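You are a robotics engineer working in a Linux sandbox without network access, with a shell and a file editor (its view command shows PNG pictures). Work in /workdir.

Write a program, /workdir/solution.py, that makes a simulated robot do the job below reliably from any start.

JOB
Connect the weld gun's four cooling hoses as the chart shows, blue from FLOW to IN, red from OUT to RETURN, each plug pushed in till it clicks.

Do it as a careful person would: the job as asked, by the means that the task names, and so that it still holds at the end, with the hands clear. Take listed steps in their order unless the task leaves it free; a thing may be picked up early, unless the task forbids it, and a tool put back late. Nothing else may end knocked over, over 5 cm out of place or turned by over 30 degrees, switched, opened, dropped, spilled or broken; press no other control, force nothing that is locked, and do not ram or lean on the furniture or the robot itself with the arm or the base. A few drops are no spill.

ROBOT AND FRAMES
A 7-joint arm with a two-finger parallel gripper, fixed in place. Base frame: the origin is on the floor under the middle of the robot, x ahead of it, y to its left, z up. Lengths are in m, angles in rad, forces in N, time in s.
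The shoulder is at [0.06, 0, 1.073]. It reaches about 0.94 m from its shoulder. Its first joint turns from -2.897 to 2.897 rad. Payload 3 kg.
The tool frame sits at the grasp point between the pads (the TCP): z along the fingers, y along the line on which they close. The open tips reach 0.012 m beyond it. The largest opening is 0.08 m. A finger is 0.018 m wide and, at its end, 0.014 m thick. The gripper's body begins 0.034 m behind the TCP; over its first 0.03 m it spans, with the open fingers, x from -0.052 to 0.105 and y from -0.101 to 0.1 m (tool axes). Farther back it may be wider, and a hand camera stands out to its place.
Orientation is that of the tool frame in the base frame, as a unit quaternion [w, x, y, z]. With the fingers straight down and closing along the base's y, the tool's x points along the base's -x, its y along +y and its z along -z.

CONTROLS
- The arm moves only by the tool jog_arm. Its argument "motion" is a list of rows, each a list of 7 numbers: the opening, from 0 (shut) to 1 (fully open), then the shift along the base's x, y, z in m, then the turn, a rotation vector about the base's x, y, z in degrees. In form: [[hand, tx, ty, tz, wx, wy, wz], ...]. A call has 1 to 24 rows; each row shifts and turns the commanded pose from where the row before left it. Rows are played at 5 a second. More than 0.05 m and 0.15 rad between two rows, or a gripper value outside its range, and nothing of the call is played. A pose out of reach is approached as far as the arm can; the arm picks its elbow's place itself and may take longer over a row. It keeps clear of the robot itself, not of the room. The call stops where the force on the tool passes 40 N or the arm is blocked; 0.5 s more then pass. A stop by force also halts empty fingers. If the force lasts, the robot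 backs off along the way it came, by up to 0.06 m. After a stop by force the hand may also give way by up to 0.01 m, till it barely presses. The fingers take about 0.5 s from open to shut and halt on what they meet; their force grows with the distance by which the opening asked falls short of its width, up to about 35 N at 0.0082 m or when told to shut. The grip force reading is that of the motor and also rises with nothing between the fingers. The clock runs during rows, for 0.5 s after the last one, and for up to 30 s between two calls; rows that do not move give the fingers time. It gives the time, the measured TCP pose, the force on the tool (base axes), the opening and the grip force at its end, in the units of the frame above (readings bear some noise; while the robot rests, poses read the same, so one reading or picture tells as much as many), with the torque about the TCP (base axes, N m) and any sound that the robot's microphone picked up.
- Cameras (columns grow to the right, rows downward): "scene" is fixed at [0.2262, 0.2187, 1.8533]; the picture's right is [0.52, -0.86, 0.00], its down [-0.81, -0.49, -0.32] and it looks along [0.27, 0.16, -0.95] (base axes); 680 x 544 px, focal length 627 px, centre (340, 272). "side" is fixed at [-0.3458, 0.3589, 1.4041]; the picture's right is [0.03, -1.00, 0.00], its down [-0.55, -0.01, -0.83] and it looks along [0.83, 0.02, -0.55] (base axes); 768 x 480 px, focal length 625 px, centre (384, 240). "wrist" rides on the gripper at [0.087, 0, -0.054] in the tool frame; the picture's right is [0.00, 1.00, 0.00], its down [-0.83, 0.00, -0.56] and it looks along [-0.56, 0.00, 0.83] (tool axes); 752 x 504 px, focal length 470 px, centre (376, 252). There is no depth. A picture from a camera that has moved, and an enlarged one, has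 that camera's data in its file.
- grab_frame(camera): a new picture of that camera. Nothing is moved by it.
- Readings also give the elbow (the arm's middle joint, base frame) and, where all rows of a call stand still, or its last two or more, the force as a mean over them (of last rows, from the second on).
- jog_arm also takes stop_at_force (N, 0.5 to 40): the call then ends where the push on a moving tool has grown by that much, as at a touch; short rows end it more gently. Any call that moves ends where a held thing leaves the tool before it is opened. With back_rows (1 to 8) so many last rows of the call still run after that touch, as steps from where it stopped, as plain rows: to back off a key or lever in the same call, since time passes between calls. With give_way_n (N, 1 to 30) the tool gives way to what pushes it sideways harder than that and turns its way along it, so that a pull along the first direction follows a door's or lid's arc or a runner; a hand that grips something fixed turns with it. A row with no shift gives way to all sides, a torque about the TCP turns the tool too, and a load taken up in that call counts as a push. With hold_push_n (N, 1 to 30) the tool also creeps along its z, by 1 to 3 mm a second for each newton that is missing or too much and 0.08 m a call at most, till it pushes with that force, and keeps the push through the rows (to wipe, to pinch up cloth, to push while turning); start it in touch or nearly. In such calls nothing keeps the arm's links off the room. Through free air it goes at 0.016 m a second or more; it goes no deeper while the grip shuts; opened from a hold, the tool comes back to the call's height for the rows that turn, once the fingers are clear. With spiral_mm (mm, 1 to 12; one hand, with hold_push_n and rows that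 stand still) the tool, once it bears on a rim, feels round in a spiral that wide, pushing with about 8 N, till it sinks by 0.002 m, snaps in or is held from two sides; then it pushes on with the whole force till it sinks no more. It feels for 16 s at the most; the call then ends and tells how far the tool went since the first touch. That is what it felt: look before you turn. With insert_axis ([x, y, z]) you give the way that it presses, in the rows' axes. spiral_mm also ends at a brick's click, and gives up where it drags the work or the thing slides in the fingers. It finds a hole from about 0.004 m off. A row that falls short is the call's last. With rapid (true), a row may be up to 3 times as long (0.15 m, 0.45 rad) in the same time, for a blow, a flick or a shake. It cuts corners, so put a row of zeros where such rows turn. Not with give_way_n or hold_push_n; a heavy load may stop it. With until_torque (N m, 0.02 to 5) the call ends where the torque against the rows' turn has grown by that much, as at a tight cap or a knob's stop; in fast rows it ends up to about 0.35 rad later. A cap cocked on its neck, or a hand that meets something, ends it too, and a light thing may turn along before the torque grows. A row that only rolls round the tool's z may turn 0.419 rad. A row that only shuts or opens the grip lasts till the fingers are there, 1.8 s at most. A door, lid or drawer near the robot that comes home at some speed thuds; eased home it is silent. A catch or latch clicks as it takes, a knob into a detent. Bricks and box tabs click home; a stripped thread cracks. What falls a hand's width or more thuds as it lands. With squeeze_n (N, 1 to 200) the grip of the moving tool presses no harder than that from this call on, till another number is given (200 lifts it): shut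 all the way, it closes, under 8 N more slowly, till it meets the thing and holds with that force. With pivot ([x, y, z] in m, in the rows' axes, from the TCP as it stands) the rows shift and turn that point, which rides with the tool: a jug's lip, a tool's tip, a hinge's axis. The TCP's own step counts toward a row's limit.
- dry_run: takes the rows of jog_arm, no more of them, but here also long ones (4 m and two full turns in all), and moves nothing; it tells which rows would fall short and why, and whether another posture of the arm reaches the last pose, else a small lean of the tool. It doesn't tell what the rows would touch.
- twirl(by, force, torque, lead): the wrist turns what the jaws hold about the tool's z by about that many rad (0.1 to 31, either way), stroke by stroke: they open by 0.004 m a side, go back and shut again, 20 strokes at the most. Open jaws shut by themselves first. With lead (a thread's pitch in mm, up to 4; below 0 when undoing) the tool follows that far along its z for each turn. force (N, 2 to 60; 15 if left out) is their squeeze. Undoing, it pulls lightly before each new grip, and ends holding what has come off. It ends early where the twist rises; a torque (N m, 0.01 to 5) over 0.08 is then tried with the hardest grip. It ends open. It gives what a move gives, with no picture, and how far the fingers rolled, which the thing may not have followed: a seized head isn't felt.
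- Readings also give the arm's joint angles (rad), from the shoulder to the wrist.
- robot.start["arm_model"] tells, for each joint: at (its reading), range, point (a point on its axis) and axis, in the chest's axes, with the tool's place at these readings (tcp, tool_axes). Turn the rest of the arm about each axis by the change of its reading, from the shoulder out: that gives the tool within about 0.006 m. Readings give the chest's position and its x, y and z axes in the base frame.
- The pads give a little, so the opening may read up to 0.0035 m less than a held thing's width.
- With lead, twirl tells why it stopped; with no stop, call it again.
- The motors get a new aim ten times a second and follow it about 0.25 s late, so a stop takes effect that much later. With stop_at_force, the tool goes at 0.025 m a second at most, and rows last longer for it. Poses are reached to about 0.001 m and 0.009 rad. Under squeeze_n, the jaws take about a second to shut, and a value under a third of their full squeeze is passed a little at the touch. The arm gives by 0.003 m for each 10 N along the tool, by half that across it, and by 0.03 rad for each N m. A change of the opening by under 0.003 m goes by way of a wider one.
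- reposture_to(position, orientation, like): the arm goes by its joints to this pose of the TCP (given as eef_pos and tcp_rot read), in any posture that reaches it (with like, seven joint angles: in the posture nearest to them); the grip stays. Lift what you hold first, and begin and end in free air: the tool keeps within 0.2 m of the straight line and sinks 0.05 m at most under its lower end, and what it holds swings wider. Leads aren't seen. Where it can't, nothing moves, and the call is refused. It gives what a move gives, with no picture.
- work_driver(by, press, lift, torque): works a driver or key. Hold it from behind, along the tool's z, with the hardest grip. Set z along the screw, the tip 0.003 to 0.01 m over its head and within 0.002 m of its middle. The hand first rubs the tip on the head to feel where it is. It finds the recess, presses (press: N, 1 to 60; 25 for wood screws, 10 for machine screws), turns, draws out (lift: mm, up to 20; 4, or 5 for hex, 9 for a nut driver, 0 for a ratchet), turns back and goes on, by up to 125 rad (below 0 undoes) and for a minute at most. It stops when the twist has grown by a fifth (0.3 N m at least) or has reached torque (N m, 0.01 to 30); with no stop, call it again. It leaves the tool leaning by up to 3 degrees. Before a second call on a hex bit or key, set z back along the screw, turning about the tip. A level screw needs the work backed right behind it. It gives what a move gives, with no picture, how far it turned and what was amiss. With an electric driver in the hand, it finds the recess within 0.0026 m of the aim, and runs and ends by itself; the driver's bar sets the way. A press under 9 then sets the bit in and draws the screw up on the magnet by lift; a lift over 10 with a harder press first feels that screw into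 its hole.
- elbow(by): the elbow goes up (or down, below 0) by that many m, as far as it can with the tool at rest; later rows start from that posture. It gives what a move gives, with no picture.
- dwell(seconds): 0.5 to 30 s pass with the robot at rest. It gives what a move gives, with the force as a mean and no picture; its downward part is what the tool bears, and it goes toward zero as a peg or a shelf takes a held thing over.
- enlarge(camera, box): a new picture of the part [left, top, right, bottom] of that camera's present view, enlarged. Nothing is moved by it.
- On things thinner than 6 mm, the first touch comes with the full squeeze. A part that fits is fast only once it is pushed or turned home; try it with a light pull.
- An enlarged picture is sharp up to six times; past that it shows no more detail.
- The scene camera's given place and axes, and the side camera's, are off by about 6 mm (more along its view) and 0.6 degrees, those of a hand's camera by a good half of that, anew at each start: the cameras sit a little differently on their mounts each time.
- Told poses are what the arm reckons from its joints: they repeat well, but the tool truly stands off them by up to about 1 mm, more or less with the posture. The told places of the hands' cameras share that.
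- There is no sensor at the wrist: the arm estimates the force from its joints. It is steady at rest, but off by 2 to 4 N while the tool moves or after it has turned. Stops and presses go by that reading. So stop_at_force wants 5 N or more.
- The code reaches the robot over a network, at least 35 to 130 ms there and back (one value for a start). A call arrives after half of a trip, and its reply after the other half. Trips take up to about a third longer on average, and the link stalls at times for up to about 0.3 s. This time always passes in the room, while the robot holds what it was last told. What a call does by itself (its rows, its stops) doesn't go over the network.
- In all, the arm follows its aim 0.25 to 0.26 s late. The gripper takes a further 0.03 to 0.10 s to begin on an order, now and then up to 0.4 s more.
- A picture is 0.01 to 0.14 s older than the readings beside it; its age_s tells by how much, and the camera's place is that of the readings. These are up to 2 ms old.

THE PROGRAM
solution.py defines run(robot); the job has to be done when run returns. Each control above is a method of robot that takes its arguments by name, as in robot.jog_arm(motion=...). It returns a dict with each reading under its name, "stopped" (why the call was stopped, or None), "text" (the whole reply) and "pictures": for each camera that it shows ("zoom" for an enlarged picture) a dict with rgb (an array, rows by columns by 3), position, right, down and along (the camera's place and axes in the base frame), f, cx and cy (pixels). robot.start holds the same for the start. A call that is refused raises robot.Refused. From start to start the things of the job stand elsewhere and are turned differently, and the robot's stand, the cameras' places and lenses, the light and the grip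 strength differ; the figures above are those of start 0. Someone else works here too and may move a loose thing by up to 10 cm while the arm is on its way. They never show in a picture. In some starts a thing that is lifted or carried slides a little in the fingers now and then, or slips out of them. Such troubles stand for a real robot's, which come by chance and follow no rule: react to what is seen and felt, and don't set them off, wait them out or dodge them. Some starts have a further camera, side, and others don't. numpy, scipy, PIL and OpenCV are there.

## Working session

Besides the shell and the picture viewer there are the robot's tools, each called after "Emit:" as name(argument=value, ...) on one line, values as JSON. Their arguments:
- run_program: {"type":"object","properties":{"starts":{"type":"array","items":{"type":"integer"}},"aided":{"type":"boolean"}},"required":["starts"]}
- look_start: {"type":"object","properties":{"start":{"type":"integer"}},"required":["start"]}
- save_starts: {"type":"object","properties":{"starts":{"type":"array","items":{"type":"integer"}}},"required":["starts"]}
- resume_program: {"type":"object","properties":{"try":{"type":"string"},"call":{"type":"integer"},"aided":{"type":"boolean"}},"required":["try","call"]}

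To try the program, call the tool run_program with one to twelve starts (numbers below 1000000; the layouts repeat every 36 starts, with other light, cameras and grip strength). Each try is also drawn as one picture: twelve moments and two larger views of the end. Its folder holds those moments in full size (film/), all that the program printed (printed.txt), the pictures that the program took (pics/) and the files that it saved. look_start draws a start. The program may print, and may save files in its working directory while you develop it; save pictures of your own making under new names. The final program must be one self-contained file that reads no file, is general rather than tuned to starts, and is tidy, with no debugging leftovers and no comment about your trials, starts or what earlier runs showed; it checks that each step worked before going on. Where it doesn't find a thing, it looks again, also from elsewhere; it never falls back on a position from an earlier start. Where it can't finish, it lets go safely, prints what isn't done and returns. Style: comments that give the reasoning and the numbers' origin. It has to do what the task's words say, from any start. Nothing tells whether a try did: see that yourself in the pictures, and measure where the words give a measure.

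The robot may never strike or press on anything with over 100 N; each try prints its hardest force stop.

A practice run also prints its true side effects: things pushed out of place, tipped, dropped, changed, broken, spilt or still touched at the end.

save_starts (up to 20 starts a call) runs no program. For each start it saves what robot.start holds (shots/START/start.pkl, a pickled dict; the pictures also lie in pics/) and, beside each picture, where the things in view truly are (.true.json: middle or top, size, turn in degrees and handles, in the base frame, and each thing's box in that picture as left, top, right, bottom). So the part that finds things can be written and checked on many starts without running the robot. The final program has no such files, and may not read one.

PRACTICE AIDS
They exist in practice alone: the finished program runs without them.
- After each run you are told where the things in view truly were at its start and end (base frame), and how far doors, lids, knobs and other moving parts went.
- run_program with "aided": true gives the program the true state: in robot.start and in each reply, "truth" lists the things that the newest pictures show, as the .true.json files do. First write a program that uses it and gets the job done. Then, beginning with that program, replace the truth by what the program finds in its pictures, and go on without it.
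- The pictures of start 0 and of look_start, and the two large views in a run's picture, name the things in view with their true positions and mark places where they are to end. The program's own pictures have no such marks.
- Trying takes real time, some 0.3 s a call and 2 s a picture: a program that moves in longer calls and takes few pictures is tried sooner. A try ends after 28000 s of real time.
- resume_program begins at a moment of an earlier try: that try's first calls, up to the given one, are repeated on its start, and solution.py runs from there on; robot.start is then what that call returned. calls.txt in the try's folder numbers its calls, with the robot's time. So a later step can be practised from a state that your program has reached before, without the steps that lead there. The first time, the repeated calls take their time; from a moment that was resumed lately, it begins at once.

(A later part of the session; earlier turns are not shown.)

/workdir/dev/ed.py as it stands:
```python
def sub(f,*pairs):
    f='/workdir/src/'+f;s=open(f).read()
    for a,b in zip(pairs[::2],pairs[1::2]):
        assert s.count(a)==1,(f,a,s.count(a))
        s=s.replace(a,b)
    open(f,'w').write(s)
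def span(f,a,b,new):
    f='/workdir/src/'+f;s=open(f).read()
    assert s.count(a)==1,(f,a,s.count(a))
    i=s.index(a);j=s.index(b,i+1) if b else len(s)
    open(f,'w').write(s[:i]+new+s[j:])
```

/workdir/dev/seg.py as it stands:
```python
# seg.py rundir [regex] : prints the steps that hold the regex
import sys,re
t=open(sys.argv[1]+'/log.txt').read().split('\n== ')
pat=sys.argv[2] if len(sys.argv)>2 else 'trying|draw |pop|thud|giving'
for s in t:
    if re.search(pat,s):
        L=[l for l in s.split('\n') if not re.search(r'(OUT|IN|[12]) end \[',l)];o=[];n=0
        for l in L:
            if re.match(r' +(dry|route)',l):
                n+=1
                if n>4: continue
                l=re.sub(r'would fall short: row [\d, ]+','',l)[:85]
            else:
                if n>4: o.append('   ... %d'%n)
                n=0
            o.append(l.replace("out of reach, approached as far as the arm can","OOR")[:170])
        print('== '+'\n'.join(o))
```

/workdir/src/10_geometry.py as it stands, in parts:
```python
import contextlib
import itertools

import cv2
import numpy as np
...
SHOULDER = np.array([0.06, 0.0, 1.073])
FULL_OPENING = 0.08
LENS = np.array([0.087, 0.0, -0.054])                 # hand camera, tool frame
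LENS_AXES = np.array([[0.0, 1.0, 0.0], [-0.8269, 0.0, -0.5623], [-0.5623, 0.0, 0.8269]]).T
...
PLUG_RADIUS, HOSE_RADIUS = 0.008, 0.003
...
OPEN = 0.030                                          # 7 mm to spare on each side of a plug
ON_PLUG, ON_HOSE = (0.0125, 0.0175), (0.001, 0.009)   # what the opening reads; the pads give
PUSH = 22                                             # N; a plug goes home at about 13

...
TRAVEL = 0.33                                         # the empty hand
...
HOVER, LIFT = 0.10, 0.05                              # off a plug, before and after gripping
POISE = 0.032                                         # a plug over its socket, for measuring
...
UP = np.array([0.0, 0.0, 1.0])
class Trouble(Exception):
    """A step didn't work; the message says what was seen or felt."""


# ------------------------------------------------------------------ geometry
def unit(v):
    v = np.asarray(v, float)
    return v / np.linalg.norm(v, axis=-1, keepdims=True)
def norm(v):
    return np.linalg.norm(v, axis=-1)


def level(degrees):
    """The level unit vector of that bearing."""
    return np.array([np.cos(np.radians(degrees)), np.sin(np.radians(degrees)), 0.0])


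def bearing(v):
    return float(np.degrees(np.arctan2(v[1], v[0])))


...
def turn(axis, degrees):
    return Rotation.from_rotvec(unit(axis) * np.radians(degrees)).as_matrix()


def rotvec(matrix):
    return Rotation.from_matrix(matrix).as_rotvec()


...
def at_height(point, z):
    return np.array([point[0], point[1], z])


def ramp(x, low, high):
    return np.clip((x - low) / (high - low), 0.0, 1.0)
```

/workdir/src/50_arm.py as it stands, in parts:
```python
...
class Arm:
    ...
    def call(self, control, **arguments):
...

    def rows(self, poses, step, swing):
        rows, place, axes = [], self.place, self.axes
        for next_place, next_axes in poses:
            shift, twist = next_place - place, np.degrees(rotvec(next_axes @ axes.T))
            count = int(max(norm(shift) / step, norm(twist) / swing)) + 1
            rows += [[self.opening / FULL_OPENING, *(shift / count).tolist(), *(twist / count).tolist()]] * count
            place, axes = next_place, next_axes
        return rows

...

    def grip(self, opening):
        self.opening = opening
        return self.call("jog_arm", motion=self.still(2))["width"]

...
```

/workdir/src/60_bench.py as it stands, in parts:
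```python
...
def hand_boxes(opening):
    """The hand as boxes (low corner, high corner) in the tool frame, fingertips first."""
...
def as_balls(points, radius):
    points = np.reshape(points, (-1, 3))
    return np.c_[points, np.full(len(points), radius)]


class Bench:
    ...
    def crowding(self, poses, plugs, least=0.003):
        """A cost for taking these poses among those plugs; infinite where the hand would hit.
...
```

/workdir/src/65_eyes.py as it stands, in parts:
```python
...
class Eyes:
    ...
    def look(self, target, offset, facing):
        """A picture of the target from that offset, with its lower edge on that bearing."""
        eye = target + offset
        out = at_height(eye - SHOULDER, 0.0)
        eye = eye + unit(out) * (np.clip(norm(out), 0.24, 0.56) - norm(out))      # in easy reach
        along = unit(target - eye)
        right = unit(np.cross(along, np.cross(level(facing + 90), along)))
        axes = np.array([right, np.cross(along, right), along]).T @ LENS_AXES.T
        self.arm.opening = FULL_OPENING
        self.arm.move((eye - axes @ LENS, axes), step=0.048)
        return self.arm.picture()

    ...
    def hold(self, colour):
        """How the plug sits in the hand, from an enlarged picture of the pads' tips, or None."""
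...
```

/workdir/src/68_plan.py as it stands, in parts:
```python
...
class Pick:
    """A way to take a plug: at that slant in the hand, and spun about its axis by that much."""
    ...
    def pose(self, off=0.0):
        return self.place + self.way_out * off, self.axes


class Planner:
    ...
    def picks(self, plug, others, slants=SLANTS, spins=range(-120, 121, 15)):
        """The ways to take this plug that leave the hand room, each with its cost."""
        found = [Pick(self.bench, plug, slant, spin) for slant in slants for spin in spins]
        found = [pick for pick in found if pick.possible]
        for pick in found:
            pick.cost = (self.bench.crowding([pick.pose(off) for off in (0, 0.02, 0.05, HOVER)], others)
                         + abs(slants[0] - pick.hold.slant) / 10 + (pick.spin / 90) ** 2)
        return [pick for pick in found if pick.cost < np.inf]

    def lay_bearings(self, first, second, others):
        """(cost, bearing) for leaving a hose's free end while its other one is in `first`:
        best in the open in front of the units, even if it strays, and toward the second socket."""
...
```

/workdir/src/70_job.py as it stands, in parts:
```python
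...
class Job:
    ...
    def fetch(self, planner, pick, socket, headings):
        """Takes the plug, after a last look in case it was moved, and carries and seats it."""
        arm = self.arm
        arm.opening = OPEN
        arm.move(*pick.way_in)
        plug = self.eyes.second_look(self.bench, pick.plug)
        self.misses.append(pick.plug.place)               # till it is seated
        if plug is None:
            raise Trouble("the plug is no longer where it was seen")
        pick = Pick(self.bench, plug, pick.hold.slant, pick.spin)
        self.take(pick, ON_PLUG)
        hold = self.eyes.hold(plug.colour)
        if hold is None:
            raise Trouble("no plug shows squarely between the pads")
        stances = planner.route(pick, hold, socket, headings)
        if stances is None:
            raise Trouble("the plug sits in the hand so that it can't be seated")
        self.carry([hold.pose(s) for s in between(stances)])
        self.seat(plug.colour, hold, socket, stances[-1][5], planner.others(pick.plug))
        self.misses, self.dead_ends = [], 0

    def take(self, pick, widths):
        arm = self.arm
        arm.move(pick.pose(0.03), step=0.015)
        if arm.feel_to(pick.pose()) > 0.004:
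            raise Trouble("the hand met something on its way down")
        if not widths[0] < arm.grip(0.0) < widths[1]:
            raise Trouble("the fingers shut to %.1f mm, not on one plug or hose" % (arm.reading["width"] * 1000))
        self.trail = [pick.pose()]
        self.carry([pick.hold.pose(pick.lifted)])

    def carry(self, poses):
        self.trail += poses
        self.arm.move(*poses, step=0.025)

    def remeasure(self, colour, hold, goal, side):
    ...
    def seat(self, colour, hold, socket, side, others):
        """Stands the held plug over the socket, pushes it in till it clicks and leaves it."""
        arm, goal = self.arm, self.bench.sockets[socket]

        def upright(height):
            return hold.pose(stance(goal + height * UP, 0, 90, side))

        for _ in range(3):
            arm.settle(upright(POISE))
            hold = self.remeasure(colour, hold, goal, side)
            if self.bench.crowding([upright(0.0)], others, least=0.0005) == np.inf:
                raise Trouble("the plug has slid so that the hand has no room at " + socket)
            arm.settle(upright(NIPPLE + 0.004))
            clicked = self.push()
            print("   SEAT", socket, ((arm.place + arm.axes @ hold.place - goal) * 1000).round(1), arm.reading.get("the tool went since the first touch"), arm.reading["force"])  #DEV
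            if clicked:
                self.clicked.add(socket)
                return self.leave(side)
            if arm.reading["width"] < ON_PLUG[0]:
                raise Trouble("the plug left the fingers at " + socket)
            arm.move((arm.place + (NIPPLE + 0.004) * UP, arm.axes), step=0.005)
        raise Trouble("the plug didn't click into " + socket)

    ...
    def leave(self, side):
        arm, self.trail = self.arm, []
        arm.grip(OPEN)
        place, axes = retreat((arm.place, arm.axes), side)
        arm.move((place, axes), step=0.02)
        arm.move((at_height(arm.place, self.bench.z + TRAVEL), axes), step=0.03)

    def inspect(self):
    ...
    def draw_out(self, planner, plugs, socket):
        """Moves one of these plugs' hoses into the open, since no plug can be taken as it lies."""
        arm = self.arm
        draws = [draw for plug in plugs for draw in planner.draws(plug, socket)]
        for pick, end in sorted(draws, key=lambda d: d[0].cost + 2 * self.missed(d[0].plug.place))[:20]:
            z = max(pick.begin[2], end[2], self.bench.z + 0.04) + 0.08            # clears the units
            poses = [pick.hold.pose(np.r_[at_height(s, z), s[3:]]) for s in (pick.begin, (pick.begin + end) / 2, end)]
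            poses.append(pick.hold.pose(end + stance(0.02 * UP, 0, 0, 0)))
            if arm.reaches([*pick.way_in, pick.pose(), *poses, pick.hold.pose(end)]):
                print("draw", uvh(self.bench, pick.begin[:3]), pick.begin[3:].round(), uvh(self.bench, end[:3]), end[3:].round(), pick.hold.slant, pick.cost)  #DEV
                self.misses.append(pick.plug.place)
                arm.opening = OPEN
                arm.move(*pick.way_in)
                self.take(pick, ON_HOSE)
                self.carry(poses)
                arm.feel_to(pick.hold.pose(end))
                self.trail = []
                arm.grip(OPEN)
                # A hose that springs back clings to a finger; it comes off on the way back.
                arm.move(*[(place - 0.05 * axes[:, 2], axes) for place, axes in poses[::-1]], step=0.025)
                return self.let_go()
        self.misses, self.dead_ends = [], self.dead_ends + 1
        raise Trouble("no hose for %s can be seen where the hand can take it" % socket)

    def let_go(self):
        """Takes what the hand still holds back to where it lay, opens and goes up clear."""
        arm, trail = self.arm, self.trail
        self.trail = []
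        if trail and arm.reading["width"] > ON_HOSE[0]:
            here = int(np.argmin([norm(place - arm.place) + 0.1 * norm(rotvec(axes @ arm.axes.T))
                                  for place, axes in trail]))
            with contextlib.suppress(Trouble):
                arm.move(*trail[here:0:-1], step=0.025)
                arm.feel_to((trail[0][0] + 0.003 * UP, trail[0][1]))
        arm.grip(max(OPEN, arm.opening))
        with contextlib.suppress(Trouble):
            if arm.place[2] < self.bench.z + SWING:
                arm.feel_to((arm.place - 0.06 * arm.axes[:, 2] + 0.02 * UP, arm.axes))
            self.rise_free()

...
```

View /workdir/dev/v1.png

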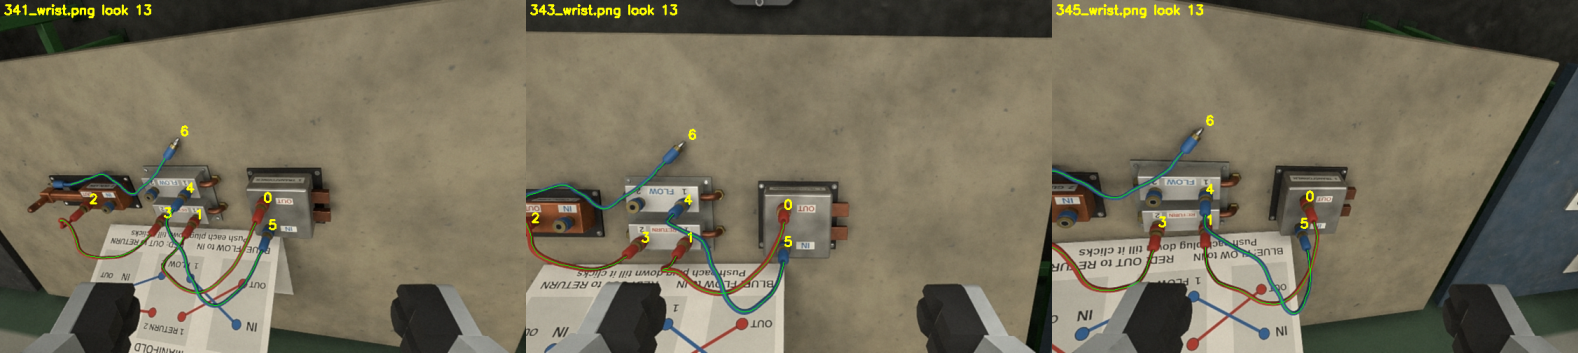

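```bash
cd /workdir && python3 - <<'E'
exec(open('/workdir/dev/ed.py').read())
sub('10_geometry.py','import itertools\n','import itertools\nimport re\n',
'''    """A step didn't work; the message says what was seen or felt."""
''','''    """A step didn't work; the message says what was seen or felt."""


class OutOfReach(Trouble):
    """The arm couldn't follow a move."""
''')
span('50_arm.py','    def rows(self','    def grip(self','''    def path(self, poses, step, swing=8.0):
        """The present pose, then the way through these in steps of so many m and degrees at most."""
        path = [(self.place, self.axes)]
        for next_place, next_axes in poses:
            place, axes = path[-1]
            shift, twist = next_place - place, rotvec(next_axes @ axes.T)
            count = int(max(norm(shift) / step, np.degrees(norm(twist)) / swing)) + 1
            path += [(place + shift * share, Rotation.from_rotvec(twist * share).as_matrix() @ axes)
                     for share in np.arange(1, count + 1) / count]
        return path

    def rows(self, path):
        return [[self.opening / FULL_OPENING, *(b[0] - a[0]).tolist(),
                 *np.degrees(rotvec(b[1] @ a[1].T)).tolist()] for a, b in zip(path, path[1:])]

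    def still(self, count):
        return [[self.opening / FULL_OPENING] + [0.0] * 6] * count

    def is_at(self, pose, within):
        return (norm(self.place - pose[0]) < within
                and norm(rotvec(pose[1] @ self.axes.T)) < min(15 * within, 0.1))

    def move(self, *poses, step=0.04, **guard):
        """Goes through the poses, by that many m a row, and comes to rest at the last.

        A row out of reach ends its call, so each call is reckoned from where the tool stands.
        """
        ahead, shortfalls = [*poses, poses[-1]], 0
        while ahead:
            path = self.path(ahead, step)
            reply = self.call("jog_arm", motion=self.rows(path)[:MOST_ROWS], **guard)
            if reply["stopped"]:
                raise Trouble("a move was cut short: " + reply["stopped"])
            short = re.search(r"out of reach.*?row (\\d+)", reply["text"])
            ahead = path[MOST_ROWS + 1:]
            if short:
                if self.is_at(poses[-1], 0.012):
                    return
                shortfalls += 1
                if shortfalls > 4:
                    raise OutOfReach("the arm couldn't follow its way")
                ahead = path[int(short[1]) + 2:] or path[-1:]             # cut the corner

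    def settle(self, pose):
        """Makes sure that the tool stands at this pose."""
        for allowed in (0.001, 0.002, 0.003):
            if self.is_at(pose, allowed):
                return
            self.move(pose, step=0.005)
        raise OutOfReach("the arm fell short of its pose")

    def free_wrist(self):
        """Gives the sixth joint room, if it is bent back nearly to its end (-0.58). With the
        hand more upright the elbow can go aside, and from there the wrist bends forward."""
        if self.reading["joint angles"][5] < -0.47:
            print("free wrist", self.reading["joint angles"])  #DEV
            upright = turn(np.cross(self.axes[:, 2], -UP), 28) @ self.axes
            self.move((self.place + 0.03 * UP - 0.03 * self.axes[:, 2], upright), step=0.01)
            self.call("elbow", by=-0.04)

    def feel_to(self, pose):
        """Goes slowly toward the pose and ends at a touch; tells how far short it ended."""
        step = max(0.003, norm(pose[0] - self.place) / (MOST_ROWS - 1))
        self.call("jog_arm", motion=self.rows(self.path([pose], step)), stop_at_force=TOUCH)
        return norm(self.place - pose[0])

    def reaches(self, poses):
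        try:
            reply = self.call("dry_run", motion=self.rows(self.path(poses, 4.0, 360.0)))
        except Trouble:                   # a way too long to be tried is too long to be taken
            print("dry refused")  #DEV
            return False
        return "would fall short" not in reply["text"]

''')
sub('10_geometry.py','FULL_OPENING = 0.08\n','FULL_OPENING, MOST_ROWS = 0.08, 24\n',
'PUSH = 22 ','TOUCH, SNAG = 7, 12                                   # N; the force is off by up to 4 in a move\nPUSH = 22 ')
sub('65_eyes.py','''        self.arm.move((eye - axes @ LENS, axes), step=0.048)
''','''        with contextlib.suppress(OutOfReach):         # a picture from near there does as well
            self.arm.move((eye - axes @ LENS, axes), step=0.048)
''')
sub('68_plan.py','''        for pick in found:
            pick.cost = (self.bench.crowding([pick.pose(off) for off in (0, 0.02, 0.05, HOVER)], others)
                         + abs(slants[0] - pick.hold.slant) / 10 + (pick.spin / 90) ** 2)
''','''        for pick in found:
            poses = [pick.pose(off) for off in (0, 0.02, 0.05, HOVER)]
            # A hand that presses on the plug's own hose tips the plug away from the pads.
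            own = min(gap(pose, hand_boxes(OPEN), as_balls(plug.hose, HOSE_RADIUS)) for pose in poses)
            pick.cost = (self.bench.crowding(poses, others) + 1.5 * ramp(-own, -0.003, 0.012)
                         + abs(slants[0] - pick.hold.slant) / 10 + (pick.spin / 90) ** 2)
''')
sub('70_job.py','''        self.carry([pick.hold.pose(pick.lifted)])

    def carry(self, poses):
        self.trail += poses
        self.arm.move(*poses, step=0.025)
''','''        self.carry([pick.hold.pose(pick.lifted)], stop_at_force=SNAG)

    def carry(self, poses, **guard):
        self.trail += poses
        self.arm.move(*poses, step=0.025, **guard)
''',
'''                self.carry(poses)
''','''                self.carry(poses, stop_at_force=SNAG)
''',
'''                arm.move(*[(place - 0.05 * axes[:, 2], axes) for place, axes in poses[::-1]], step=0.025)
''','''                back = [(place - 0.05 * axes[:, 2], axes) for place, axes in poses[::-1]]
                arm.move(*back, step=0.025, stop_at_force=SNAG)
''',
'''            arm.settle(upright(POISE))
''','''            arm.free_wrist()
            arm.settle(upright(POISE))
''',
'''        arm.move((place, axes), step=0.02)
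        arm.move((at_height(arm.place, self.bench.z + TRAVEL), axes), step=0.03)
''','''        inward = 0.04 * level(bearing(SHOULDER - place))                  # or the arm may be stretched
        with contextlib.suppress(OutOfReach):
            arm.move((place, axes), step=0.02)
        arm.move((at_height(arm.place + inward, self.bench.z + TRAVEL), axes), step=0.03)
''',
'''                arm.move(*trail[here:0:-1], step=0.025)
''','''                arm.move(*trail[max(here - 1, 1):0:-1], step=0.025, stop_at_force=SNAG)
''',
'''        pick = Pick(self.bench, plug, pick.hold.slant, pick.spin)
''','''        pick = Pick(self.bench, plug, pick.hold.slant, pick.spin)
''')
E
dev/build.sh
```

```text
1457 solution.py
```

Emit:
run_program(starts=[17,21,22,23,24,26,27,30])

```text
start 17: the program ran to its end; ended at 427 s after 263 calls; force stops 0; side effects: none; picture: runs/030_start17/film.png
truly, at the start (base frame, m): blue hose middle [0.335, 0.364, 0.744]; blue hose plug middle [0.211, 0.495, 0.748], turned -136.0 degrees; blue hose plug middle [0.459, 0.231, 0.748], turned -136.0 degrees; red hose middle [0.439, 0.426, 0.744]; red hose plug middle [0.289, 0.527, 0.748], turned -123.0 degrees; red hose plug middle [0.588, 0.323, 0.748], turned -123.0 degrees; blue hose middle [0.617, 0.195, 0.744]; blue hose plug middle [0.483, 0.316, 0.748], turned -131.0 degrees; blue hose plug middle [0.751, 0.072, 0.748], turned -131.0 degrees; red hose middle [0.542, 0.186, 0.744]; red hose plug middle [0.42, 0.319, 0.748], turned -137.0 degrees; red hose plug middle [0.663, 0.051, 0.748], turned -137.0 degrees
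truly, at the end (base frame, m): blue hose middle [0.517, 0.548, 0.91]; blue hose plug middle [0.486, 0.617, 0.831], turned 161.0 degrees; blue hose plug middle [0.554, 0.464, 0.809], turned 90.0 degrees; red hose middle [0.689, 0.398, 0.902]; red hose plug middle [0.745, 0.316, 0.815], turned -73.0 degrees; red hose plug middle [0.651, 0.458, 0.81], turned 32.0 degrees; blue hose middle [0.648, 0.403, 0.906]; blue hose plug middle [0.605, 0.413, 0.809], turned -130.0 degrees; blue hose plug middle [0.705, 0.355, 0.815], turned 29.0 degrees; red hose middle [0.509, 0.514, 0.879]; red hose plug middle [0.443, 0.575, 0.831], turned 150.0 degrees; red hose plug middle [0.6, 0.509, 0.809], turned 105.0 degrees
free wrist [0.508, 0.923, 0.435, 1.656, 1.014, -0.571, -0.986]
all four hoses are connected

start 21: the program ran to its end; ended at 551 s after 323 calls; force stops 0; side effects: none; picture: runs/030_start21/film.png
truly, at the start (base frame, m): blue hose middle [0.25, 0.474, 0.744]; blue hose plug middle [0.139, 0.62, 0.748], turned -138.0 degrees; blue hose plug middle [0.376, 0.347, 0.748], turned -138.0 degrees; red hose middle [0.32, 0.441, 0.744]; red hose plug middle [0.192, 0.568, 0.748], turned -138.0 degrees; red hose plug middle [0.423, 0.289, 0.748], turned -140.0 degrees; blue hose middle [0.68, 0.157, 0.744]; blue hose plug middle [0.556, 0.288, 0.748], turned -136.0 degrees; blue hose plug middle [0.804, 0.025, 0.748], turned -136.0 degrees; red hose middle [0.601, 0.069, 0.744]; red hose plug middle [0.46, 0.182, 0.748], turned -128.0 degrees; red hose plug middle [0.742, -0.046, 0.748], turned -128.0 degrees
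truly, at the end (base frame, m): blue hose middle [0.515, 0.473, 0.911]; blue hose plug middle [0.486, 0.547, 0.831], turned 165.0 degrees; blue hose plug middle [0.555, 0.393, 0.81], turned 94.0 degrees; red hose middle [0.704, 0.338, 0.901]; red hose plug middle [0.651, 0.388, 0.809], turned -172.0 degrees; red hose plug middle [0.745, 0.246, 0.815], turned 113.0 degrees; blue hose middle [0.648, 0.336, 0.906]; blue hose plug middle [0.605, 0.343, 0.809], turned -139.0 degrees; blue hose plug middle [0.705, 0.285, 0.815], turned 51.0 degrees; red hose middle [0.528, 0.466, 0.91]; red hose plug middle [0.443, 0.505, 0.831], turned 128.0 degrees; red hose plug middle [0.6, 0.438, 0.809], turned 139.0 degrees
trying again: the plug is no longer where it was seen
press RETURN 1 -95
the plug in RETURN 1 may not be quite home
press RETURN 2 -95
all four hoses are connected

start 22: the program ran to its end; ended at 1161 s after 595 calls; force stops 0; side effects: none; picture: runs/030_start22/film.png
truly, at the start (base frame, m): blue hose middle [0.239, 0.646, 0.744]; blue hose plug middle [0.099, 0.761, 0.748], turned -129.0 degrees; blue hose plug middle [0.378, 0.53, 0.748], turned 50.0 degrees; red hose middle [0.349, 0.594, 0.744]; red hose plug middle [0.259, 0.752, 0.748], turned -140.0 degrees; red hose plug middle [0.469, 0.456, 0.748], turned -144.0 degrees; blue hose middle [0.568, 0.282, 0.744]; blue hose plug middle [0.432, 0.4, 0.748], turned -130.0 degrees; blue hose plug middle [0.704, 0.162, 0.748], turned -130.0 degrees; red hose middle [0.559, 0.183, 0.744]; red hose plug middle [0.452, 0.329, 0.748], turned -143.0 degrees; red hose plug middle [0.665, 0.036, 0.748], turned -143.0 degrees
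truly, at the end (base frame, m): blue hose middle [0.484, 0.585, 0.91]; blue hose plug middle [0.519, 0.5, 0.809], turned -81.0 degrees; blue hose plug middle [0.45, 0.653, 0.831], turned -19.0 degrees; red hose middle [0.676, 0.435, 0.905]; red hose plug middle [0.709, 0.351, 0.815], turned -71.0 degrees; red hose plug middle [0.616, 0.494, 0.81], turned 35.0 degrees; blue hose middle [0.617, 0.44, 0.906]; blue hose plug middle [0.57, 0.449, 0.81], turned -179.0 degrees; blue hose plug middle [0.67, 0.391, 0.815], turned 58.0 degrees; red hose middle [0.473, 0.547, 0.876]; red hose plug middle [0.408, 0.61, 0.831], turned 153.0 degrees; red hose plug middle [0.565, 0.544, 0.809], turned 126.0 degrees
draw [ 281 -142    4] [-224.    0. -224.] [ 280 -190   12] [-225.    0. -225.] 0.0 0.21699024465865313
trying again: the plug is no longer where it was seen
trying again: the plug is no longer where it was seen
trying again: the plug is no longer where it was seen
trying again: the plug didn't click into FLOW 2
press RETURN 2 -95
the plug in RETURN 2 may not be quite home
all four hoses are connected

start 23: the program ran to its end; ended at 550 s after 310 calls; force stops 0; side effects: none; picture: runs/030_start23/film.png
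truly, at the start (base frame, m): blue hose middle [0.311, 0.403, 0.744]; blue hose plug middle [0.173, 0.52, 0.748], turned -130.0 degrees; blue hose plug middle [0.448, 0.284, 0.748], turned -130.0 degrees; red hose middle [0.363, 0.554, 0.744]; red hose plug middle [0.226, 0.673, 0.748], turned -130.0 degrees; red hose plug middle [0.498, 0.433, 0.748], turned -130.0 degrees; blue hose middle [0.706, 0.153, 0.744]; blue hose plug middle [0.583, 0.286, 0.748], turned 41.0 degrees; blue hose plug middle [0.828, 0.019, 0.748], turned -137.0 degrees; red hose middle [0.656, 0.201, 0.746]; red hose plug middle [0.524, 0.329, 0.748], turned -129.0 degrees; red hose plug middle [0.803, 0.098, 0.748], turned -129.0 degrees
truly, at the end (base frame, m): blue hose middle [0.685, 0.37, 0.906]; blue hose plug middle [0.64, 0.378, 0.809], turned -137.0 degrees; blue hose plug middle [0.741, 0.32, 0.815], turned 48.0 degrees; red hose middle [0.555, 0.514, 0.91]; red hose plug middle [0.479, 0.54, 0.831], turned 154.0 degrees; red hose plug middle [0.635, 0.474, 0.809], turned 80.0 degrees; blue hose middle [0.554, 0.507, 0.911]; blue hose plug middle [0.521, 0.582, 0.831], turned 128.0 degrees; blue hose plug middle [0.59, 0.428, 0.809], turned 97.0 degrees; red hose middle [0.724, 0.36, 0.902]; red hose plug middle [0.686, 0.423, 0.809], turned -99.0 degrees; red hose plug middle [0.78, 0.281, 0.815], turned 89.0 degrees
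free wrist [0.243, 1.171, 0.414, 0.998, -2.543, -0.571, 1.702]
trying again: the arm couldn't follow its way
draw [ 270 -137    4] [-194.    0. -194.] [ 267 -223   12] [-204.    0. -204.] 0.0 0.6500186567650292
free wrist [0.365, 0.717, 0.175, 2.091, -0.161, -0.499, -0.079]
all four hoses are connected

start 24: the program ran to its end; ended at 475 s after 293 calls; force stops 0; side effects: none; picture: runs/030_start24/film.png
truly, at the start (base frame, m): blue hose middle [0.272, 0.588, 0.746]; blue hose plug middle [0.123, 0.696, 0.748], turned -121.0 degrees; blue hose plug middle [0.432, 0.507, 0.748], turned -121.0 degrees; red hose middle [0.318, 0.516, 0.744]; red hose plug middle [0.213, 0.663, 0.748], turned -142.0 degrees; red hose plug middle [0.422, 0.368, 0.748], turned -144.0 degrees; blue hose middle [0.677, 0.212, 0.744]; blue hose plug middle [0.545, 0.336, 0.748], turned -132.0 degrees; blue hose plug middle [0.809, 0.087, 0.748], turned -133.0 degrees; red hose middle [0.592, 0.116, 0.744]; red hose plug middle [0.457, 0.236, 0.748], turned -131.0 degrees; red hose plug middle [0.726, -0.006, 0.748], turned -131.0 degrees
truly, at the end (base frame, m): blue hose middle [0.656, 0.406, 0.907]; blue hose plug middle [0.605, 0.414, 0.809], turned 179.0 degrees; blue hose plug middle [0.705, 0.355, 0.815], turned 5.0 degrees; red hose middle [0.687, 0.396, 0.901]; red hose plug middle [0.65, 0.458, 0.809], turned -163.0 degrees; red hose plug middle [0.745, 0.316, 0.815], turned 107.0 degrees; blue hose middle [0.518, 0.548, 0.91]; blue hose plug middle [0.486, 0.618, 0.831], turned 133.0 degrees; blue hose plug middle [0.555, 0.464, 0.809], turned 91.0 degrees; red hose middle [0.528, 0.539, 0.91]; red hose plug middle [0.443, 0.575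, 0.831], turned 154.0 degrees; red hose plug middle [0.6, 0.509, 0.809], turned 148.0 degrees
press RETURN 1 -90
the plug in RETURN 1 may not be quite home
all four hoses are connected

start 26: the program ran to its end; ended at 427 s after 248 calls; force stops 0; side effects: none; picture: runs/030_start26/film.png
truly, at the start (base frame, m): blue hose middle [0.277, 0.458, 0.744]; blue hose plug middle [0.172, 0.605, 0.748], turned -144.0 degrees; blue hose plug middle [0.382, 0.31, 0.748], turned -144.0 degrees; red hose middle [0.351, 0.542, 0.744]; red hose plug middle [0.259, 0.698, 0.748], turned -149.0 degrees; red hose plug middle [0.441, 0.385, 0.748], turned -149.0 degrees; blue hose middle [0.712, 0.245, 0.744]; blue hose plug middle [0.553, 0.331, 0.748], turned -118.0 degrees; blue hose plug middle [0.87, 0.156, 0.748], turned -118.0 degrees; red hose middle [0.619, 0.124, 0.744]; red hose plug middle [0.482, 0.242, 0.748], turned -130.0 degrees; red hose plug middle [0.756, 0.005, 0.748], turned -130.0 degrees
truly, at the end (base frame, m): blue hose middle [0.52, 0.544, 0.912]; blue hose plug middle [0.486, 0.617, 0.831], turned 134.0 degrees; blue hose plug middle [0.554, 0.464, 0.809], turned 73.0 degrees; red hose middle [0.689, 0.399, 0.901]; red hose plug middle [0.651, 0.458, 0.809], turned -150.0 degrees; red hose plug middle [0.745, 0.316, 0.815], turned 118.0 degrees; blue hose middle [0.645, 0.403, 0.906]; blue hose plug middle [0.605, 0.413, 0.809], turned -145.0 degrees; blue hose plug middle [0.705, 0.356, 0.815], turned 47.0 degrees; red hose middle [0.518, 0.551, 0.91]; red hose plug middle [0.443, 0.575, 0.831], turned 164.0 degrees; red hose plug middle [0.6, 0.509, 0.809], turned 47.0 degrees
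all four hoses are connected

start 27: the program ran to its end; ended at 575 s after 318 calls; force stops 0; side effects: none; picture: runs/030_start27/film.png
truly, at the start (base frame, m): blue hose middle [0.285, 0.471, 0.744]; blue hose plug middle [0.179, 0.618, 0.748], turned -143.0 degrees; blue hose plug middle [0.39, 0.323, 0.748], turned -144.0 degrees; red hose middle [0.377, 0.532, 0.744]; red hose plug middle [0.266, 0.675, 0.748], turned -142.0 degrees; red hose plug middle [0.486, 0.388, 0.748], turned -142.0 degrees; blue hose middle [0.743, 0.185, 0.744]; blue hose plug middle [0.63, 0.326, 0.748], turned -141.0 degrees; blue hose plug middle [0.855, 0.043, 0.748], turned -141.0 degrees; red hose middle [0.662, 0.186, 0.744]; red hose plug middle [0.551, 0.329, 0.748], turned -142.0 degrees; red hose plug middle [0.771, 0.041, 0.748], turned -142.0 degrees
truly, at the end (base frame, m): blue hose middle [0.648, 0.405, 0.906]; blue hose plug middle [0.605, 0.413, 0.81], turned -162.0 degrees; blue hose plug middle [0.705, 0.356, 0.815], turned 34.0 degrees; red hose middle [0.689, 0.401, 0.901]; red hose plug middle [0.744, 0.316, 0.815], turned -69.0 degrees; red hose plug middle [0.65, 0.458, 0.809], turned 29.0 degrees; blue hose middle [0.521, 0.545, 0.912]; blue hose plug middle [0.486, 0.617, 0.831], turned 122.0 degrees; blue hose plug middle [0.554, 0.464, 0.809], turned 97.0 degrees; red hose middle [0.521, 0.55, 0.91]; red hose plug middle [0.443, 0.575, 0.831], turned 151.0 degrees; red hose plug middle [0.6, 0.509, 0.809], turned 77.0 degrees
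free wrist [0.853, 0.709, -0.089, 2.096, 0.45, -0.52, -0.122]
draw [259 -18  42] [-49.  30. -49.] [ 238 -149   66] [-75.  30. -75.] 29.889641366079097 2.629654226239073
trying again: the hand met something on its way down
draw [222 -18  43] [-223.   30. -223.] [ 207 -130   66] [-255.   30. -255.] 29.716564391438837 2.3991706849836
all four hoses are connected

start 30: the program ran to its end; ended at 461 s after 266 calls; force stops 0; side effects: none; picture: runs/030_start30/film.png
truly, at the start (base frame, m): blue hose middle [0.228, 0.563, 0.744]; blue hose plug middle [0.113, 0.702, 0.748], turned -139.0 degrees; blue hose plug middle [0.343, 0.423, 0.748], turned -140.0 degrees; red hose middle [0.286, 0.614, 0.744]; red hose plug middle [0.157, 0.741, 0.748], turned -134.0 degrees; red hose plug middle [0.413, 0.485, 0.748], turned -134.0 degrees; blue hose middle [0.57, 0.287, 0.744]; blue hose plug middle [0.429, 0.401, 0.748], turned -128.0 degrees; blue hose plug middle [0.71, 0.172, 0.748], turned -128.0 degrees; red hose middle [0.504, 0.213, 0.744]; red hose plug middle [0.375, 0.34, 0.748], turned -134.0 degrees; red hose plug middle [0.632, 0.085, 0.748], turned -134.0 degrees
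truly, at the end (base frame, m): blue hose middle [0.481, 0.583, 0.91]; blue hose plug middle [0.45, 0.653, 0.831], turned 140.0 degrees; blue hose plug middle [0.519, 0.499, 0.809], turned 73.0 degrees; red hose middle [0.652, 0.431, 0.9]; red hose plug middle [0.709, 0.351, 0.815], turned -60.0 degrees; red hose plug middle [0.615, 0.493, 0.809], turned 28.0 degrees; blue hose middle [0.613, 0.437, 0.907]; blue hose plug middle [0.669, 0.391, 0.815], turned -165.0 degrees; blue hose plug middle [0.57, 0.448, 0.809], turned 35.0 degrees; red hose middle [0.49, 0.579, 0.91]; red hose plug middle [0.408, 0.61, 0.831], turned 152.0 degrees; red hose plug middle [0.564, 0.545, 0.809], turned 117.0 degrees
all four hoses are connected
```

```bash
cd /workdir && python3 dev/seg.py runs/030_start22 trying; python3 dev/seg.py runs/030_start21 trying; grep -c SEAT runs/030_*/log.txt
```

```text
== ('red', 'RETURN 2', 'gun OUT') 205.8
  look 6 call 125
     2 red gun OUT mate 3
     3 red [   7 -165   17] head -135 dip 39 sc 0.77 mate 2
     4 blue [ 342 -141   10] head -1 dip -8 sc 0.89 mate 6
     5 blue [-149 -109   10] head 1 dip -6 sc 0.80 end [-492 -143   11]
     6 blue [ -38 -165   10] head -174 dip -9 sc 0.60 mate 4
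   picks [(3, 42.0, 15, 0.03), (3, 42.0, 30, 0.11), (3, 35.0, 15, 0.73), (3, 35.0, 0, 0.75)]
   route side -85 heading 168 dip 55 cost 1.64 stretch 0.555 of 24
   refit [-0.2 -0.5  0.2] 1.1 1.0
   hold 134 slant 42.2 back 21.7 shallow 7.4 y -1.5 res 0.16 0.015 [0.6 0.4 0.1 2.2 0.4 0.5 0.2]
   route side -115 heading 168 dip 55 cost 2.38 stretch 0.554 of 30
   hold 138 slant 40.0 back 20.9 shallow 7.9 y -1.6 res 0.11 0.015 [ 1.   0.9 -0.   1.6  1.4 -0.4 -1. ]
   SEAT RETURN 2 [-2.1 -0.4 14.1] [-0.0026, -0.0002, -0.0046] [3.5, -0.3, 3.8]
   hold 144 slant 40.0 back 20.6 shallow 8.6 y -1.7 res 0.09 0.015 [ 1.1  0.9 -0.2  1.7  1.2 -0.4 -0.7]
   SEAT RETURN 2 [1.1 0.8 3.6] [0.0021, -0.0017, -0.0103] [3.7, 1.4, 1.0]
free wrist [0.831, 0.887, 0.087, 1.765, 0.805, -0.534, -0.407]
   hold 151 slant 36.8 back 20.4 shallow 8.9 y -1.4 res 0.16 0.015 [ 1.6  1.2 -0.9  1.6  1.9  0.1 -0.8]
   SEAT RETURN 2 [1.5 0.8 4.5] [0.0019, -0.0022, -0.0094] [5.0, 1.1, 1.7]
trying again: the plug didn't click into RETURN 2
== ('blue', 'FLOW 1', 'transformer IN') 370.6
  look 8 call 202
     4 blue [ 342 -141   10] head 0 dip -5 sc 0.90 mate 5
     5 blue [ -38 -164   10] head -178 dip -4 sc 0.76 mate 4
     6 blue [-151 -109    8] head 2 dip -4 sc 0.67 end [-104 -205  156]
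   picks [(4, 42.0, 0, 0.0), (4, 35.0, 0, 0.7)]
   route side -30 heading 40 dip 55 cost 4.54 stretch 0.536 of 150
   refit [ 1.9  1.7 -5.5] 3.5 1.0
trying again: the plug is no longer where it was seen
== ('blue', 'FLOW 1', 'transformer IN') 404.4
  look 9 call 217
     4 blue [ 342 -141   10] head -0 dip -6 sc 0.86 mate 5
     5 blue [ -39 -165   11] head -176 dip -9 sc 0.74 mate 4
     6 blue [-151 -109    8] head 1 dip -4 sc 0.67 end [-102 -206  158]
   picks [(4, 42.0, 0, 1.5), (4, 35.0, 0, 2.2)]
  look 10 call 225
     4 blue [-149 -109   12] head 1 dip -8 sc 0.74 mate 7
     5 blue [ -38 -165   11] head -177 dip -8 sc 0.72 mate 6
     6 blue [ 341 -141    9] head 1 dip -3 sc 0.70 mate 5
     7 blue [-527 -142   10] head -175 dip -4 sc 0.67 mate 4
   picks [(6, 42.0, 0, 1.5), (7, 42.0, 0, 2.0), (6, 35.0, 0, 2.2), (7, 35.0, 0, 2.7)]
   route side -30 heading 40 dip 55 cost 5.03 stretch 0.536 of 150
   refit [ 1.6  1.3 -4.9] 1.5 1.0
trying again: the plug is no longer where it was seen
== ('blue', 'FLOW 2', 'gun IN') 558.2
  look 14 call 300
   picks []
  look 15 call 308
     6 blue [ -38 -165   10] head -177 dip -6 sc 0.73 mate 7
     7 blue [ 342 -141    9] head 1 dip -3 sc 0.73 mate 6
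   picks [(7, 42.0, 0, 2.0), (7, 35.0, 0, 2.7)]
   route side -150 heading 150 dip 55 cost 3.12 stretch 0.534 of 134
   refit [ 1.5  1.8 -5.5] 1.7 1.0
trying again: the plug is no longer where it was seen
== ('blue', 'FLOW 2', 'gun IN') 602.8
  look 16 call 323
     6 blue [ -37 -164   10] head -178 dip -4 sc 0.75 end [ 306 -137    1]
   picks []
  look 17 call 331
     6 blue [ -38 -165   11] head -177 dip -6 sc 0.76 mate 7
     7 blue [ 342 -141    9] head 1 dip -4 sc 0.73 mate 6
   picks [(7, 42.0, 0, 3.5), (7, 35.0, 0, 4.2)]
   route side -150 heading 150 dip 55 cost 3.12 stretch 0.534 of 134
   refit [ 1.6  1.5 -5.6] 2.5 1.0
trying again: the plug is no longer where it was seen
== ('blue', 'FLOW 2', 'gun IN') 647.6
  look 18 call 346
     6 blue [ -37 -164   10] head -178 dip -5 sc 0.73 end [ 307 -141    8]
   picks []
  look 19 call 354
     6 blue [ -38 -165   11] head -177 dip -6 sc 0.77 mate 7
     7 blue [ 341 -141    8] head 1 dip -2 sc 0.70 mate 6
   picks [(7, 42.0, 0, 5.0)]
   route side -150 heading 150 dip 55 cost 3.12 stretch 0.534 of 134
   refit [ 1.5  1.5 -5.3] 1.2 1.0
trying again: the plug is no longer where it was seen
== ('blue', 'FLOW 2', 'gun IN') 763.2
  look 22 call 398
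   picks [(6, 35.0, 0, 1.69)]
  look 23 call 406
     6 blue [ 343 -193    9] head -5 dip -1 sc 0.75 mate 7
     7 blue [ -34 -154   11] head 172 dip -5 sc 0.72 mate 6
   picks [(6, 42.0, 0, 2.0), (6, 35.0, 0, 2.7)]
   route side -150 heading 150 dip 55 cost 3.12 stretch 0.534 of 134
   refit [ 1.9  1.3 -6. ] 1.1 1.0
trying again: the plug is no longer where it was seen
== ('blue', 'FLOW 2', 'gun IN') 807.4
  look 24 call 421
     6 blue [ -33 -154    9] head 172 dip -3 sc 0.73 end [ 308 -186    3]
   picks []
  look 25 call 429
     6 blue [ 342 -193    8] head -4 dip 0 sc 0.74 mate 7
     7 blue [ -34 -154   11] head 172 dip -5 sc 0.71 mate 6
   picks [(6, 42.0, 0, 3.5), (6, 35.0, 0, 4.2)]
   route side -150 heading 150 dip 55 cost 3.12 stretch 0.534 of 134
   refit [ 1.9  1.2 -5.2] 2.1 1.0
trying again: the plug is no longer where it was seen
== ('blue', 'FLOW 2', 'gun IN') 853.0
  look 26 call 444
     6 blue [ -33 -153    8] head 172 dip -3 sc 0.74 end [ 308 -185    1]
   picks []
  look 27 call 452
     6 blue [ 343 -193    9] head -5 dip -4 sc 0.75 mate 7
     7 blue [ -34 -154   10] head 172 dip -6 sc 0.70 mate 6
   picks [(6, 42.0, 0, 5.0)]
   route side -150 heading 150 dip 55 cost 3.12 stretch 0.534 of 134
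   refit [ 1.6  1.7 -6.1] 3.3 1.0
trying again: the plug is no longer where it was seen
== ('blue', 'FLOW 2', 'gun IN') 899.4
  look 28 call 467
     6 blue [ -33 -154    9] head 171 dip -2 sc 0.70 end [ 308 -184    0]
   picks [(6, 42.0, 0, 0.98), (6, 35.0, 0, 1.63)]
   route side -150 heading 150 dip 55 cost 3.12 stretch 0.534 of 134
      call 470 force [-7.9, -8.5, 0.5]
   refit [-0.4  0.2 -0.8] 1.2 1.0
      call 472 force [-7.2, -9.8, 0.9]
   hold 476 slant 40.6 back 21.6 shallow 7.9 y -2.1 res 0.31 0.0148 [ 0.8  0.5 -0.1  2.1  1.1  0.9  0.7]
   route side -150 heading 150 dip 55 cost 3.22 stretch 0.533 of 122
   hold 481 slant 38.1 back 20.3 shallow 8.1 y -1.3 res 0.14 0.0147 [ 1.7  0.9 -0.9  2.  -0.4  0.3  1.8]
   SEAT FLOW 2 [ 0.2 -0.2  2.8] [0.001, -0.002, -0.0094] [10.0, 1.9, 1.2]
   hold 486 slant 39.8 back 20.3 shallow 8.6 y -1.4 res 0.15 0.0146 [ 1.8  1.  -1.   2.  -0.3  0.3  1.7]
   SEAT FLOW 2 [ 0.7 -0.2  1.7] [0.0005, -0.0024, -0.0088] [8.9, 0.9, 1.4]
   hold 491 slant 40.0 back 20.4 shallow 8.8 y -1.6 res 0.14 0.0146 [ 1.7  1.  -1.   2.  -0.3  0.3  1.7]
   SEAT FLOW 2 [ 1.1 -0.3  3.4] [0.0006, -0.002, -0.008] [8.8, 1.2, 2.0]
trying again: the plug didn't click into FLOW 2
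== ('blue', 'FLOW 1', 'transformer IN') 217.3
  look 6 call 138
     4 blue [  30 -105   10] head 177 dip -3 sc 0.71 mate 5
     5 blue [ 410 -119   11] head -7 dip -9 sc 0.62 mate 4
     6 blue [-120 -192    9] head -6 dip -5 sc 0.53 end [ -76 -244  196]
   picks [(6, 42.0, 0, 1.5), (6, 35.0, 0, 2.2), (4, 35.0, 0, 3.48)]
  look 7 call 146
     4 blue [  30 -105   10] head 177 dip -3 sc 0.71 mate 7
     5 blue [-496 -163   13] head 173 dip 1 sc 0.66 mate 6
     6 blue [-119 -192   11] head -6 dip -4 sc 0.61 mate 5
     7 blue [ 409 -118   10] head -5 dip -4 sc 0.49 mate 4
   picks [(6, 42.0, 0, 0.0), (5, 42.0, -15, 0.51), (6, 35.0, 0, 0.7), (5, 35.0, -15, 0.86)]
   route side -45 heading 40 dip 55 cost 3.05 stretch 0.481 of 150
   refit [ 1.2  0.8 -4.8] 2.8 1.0
trying again: the plug is no longer where it was seen
runs/030_start17/log.txt:9
runs/030_start21/log.txt:8
runs/030_start22/log.txt:16
runs/030_start23/log.txt:8
runs/030_start24/log.txt:8
runs/030_start26/log.txt:8
runs/030_start27/log.txt:8
runs/030_start30/log.txt:8
```

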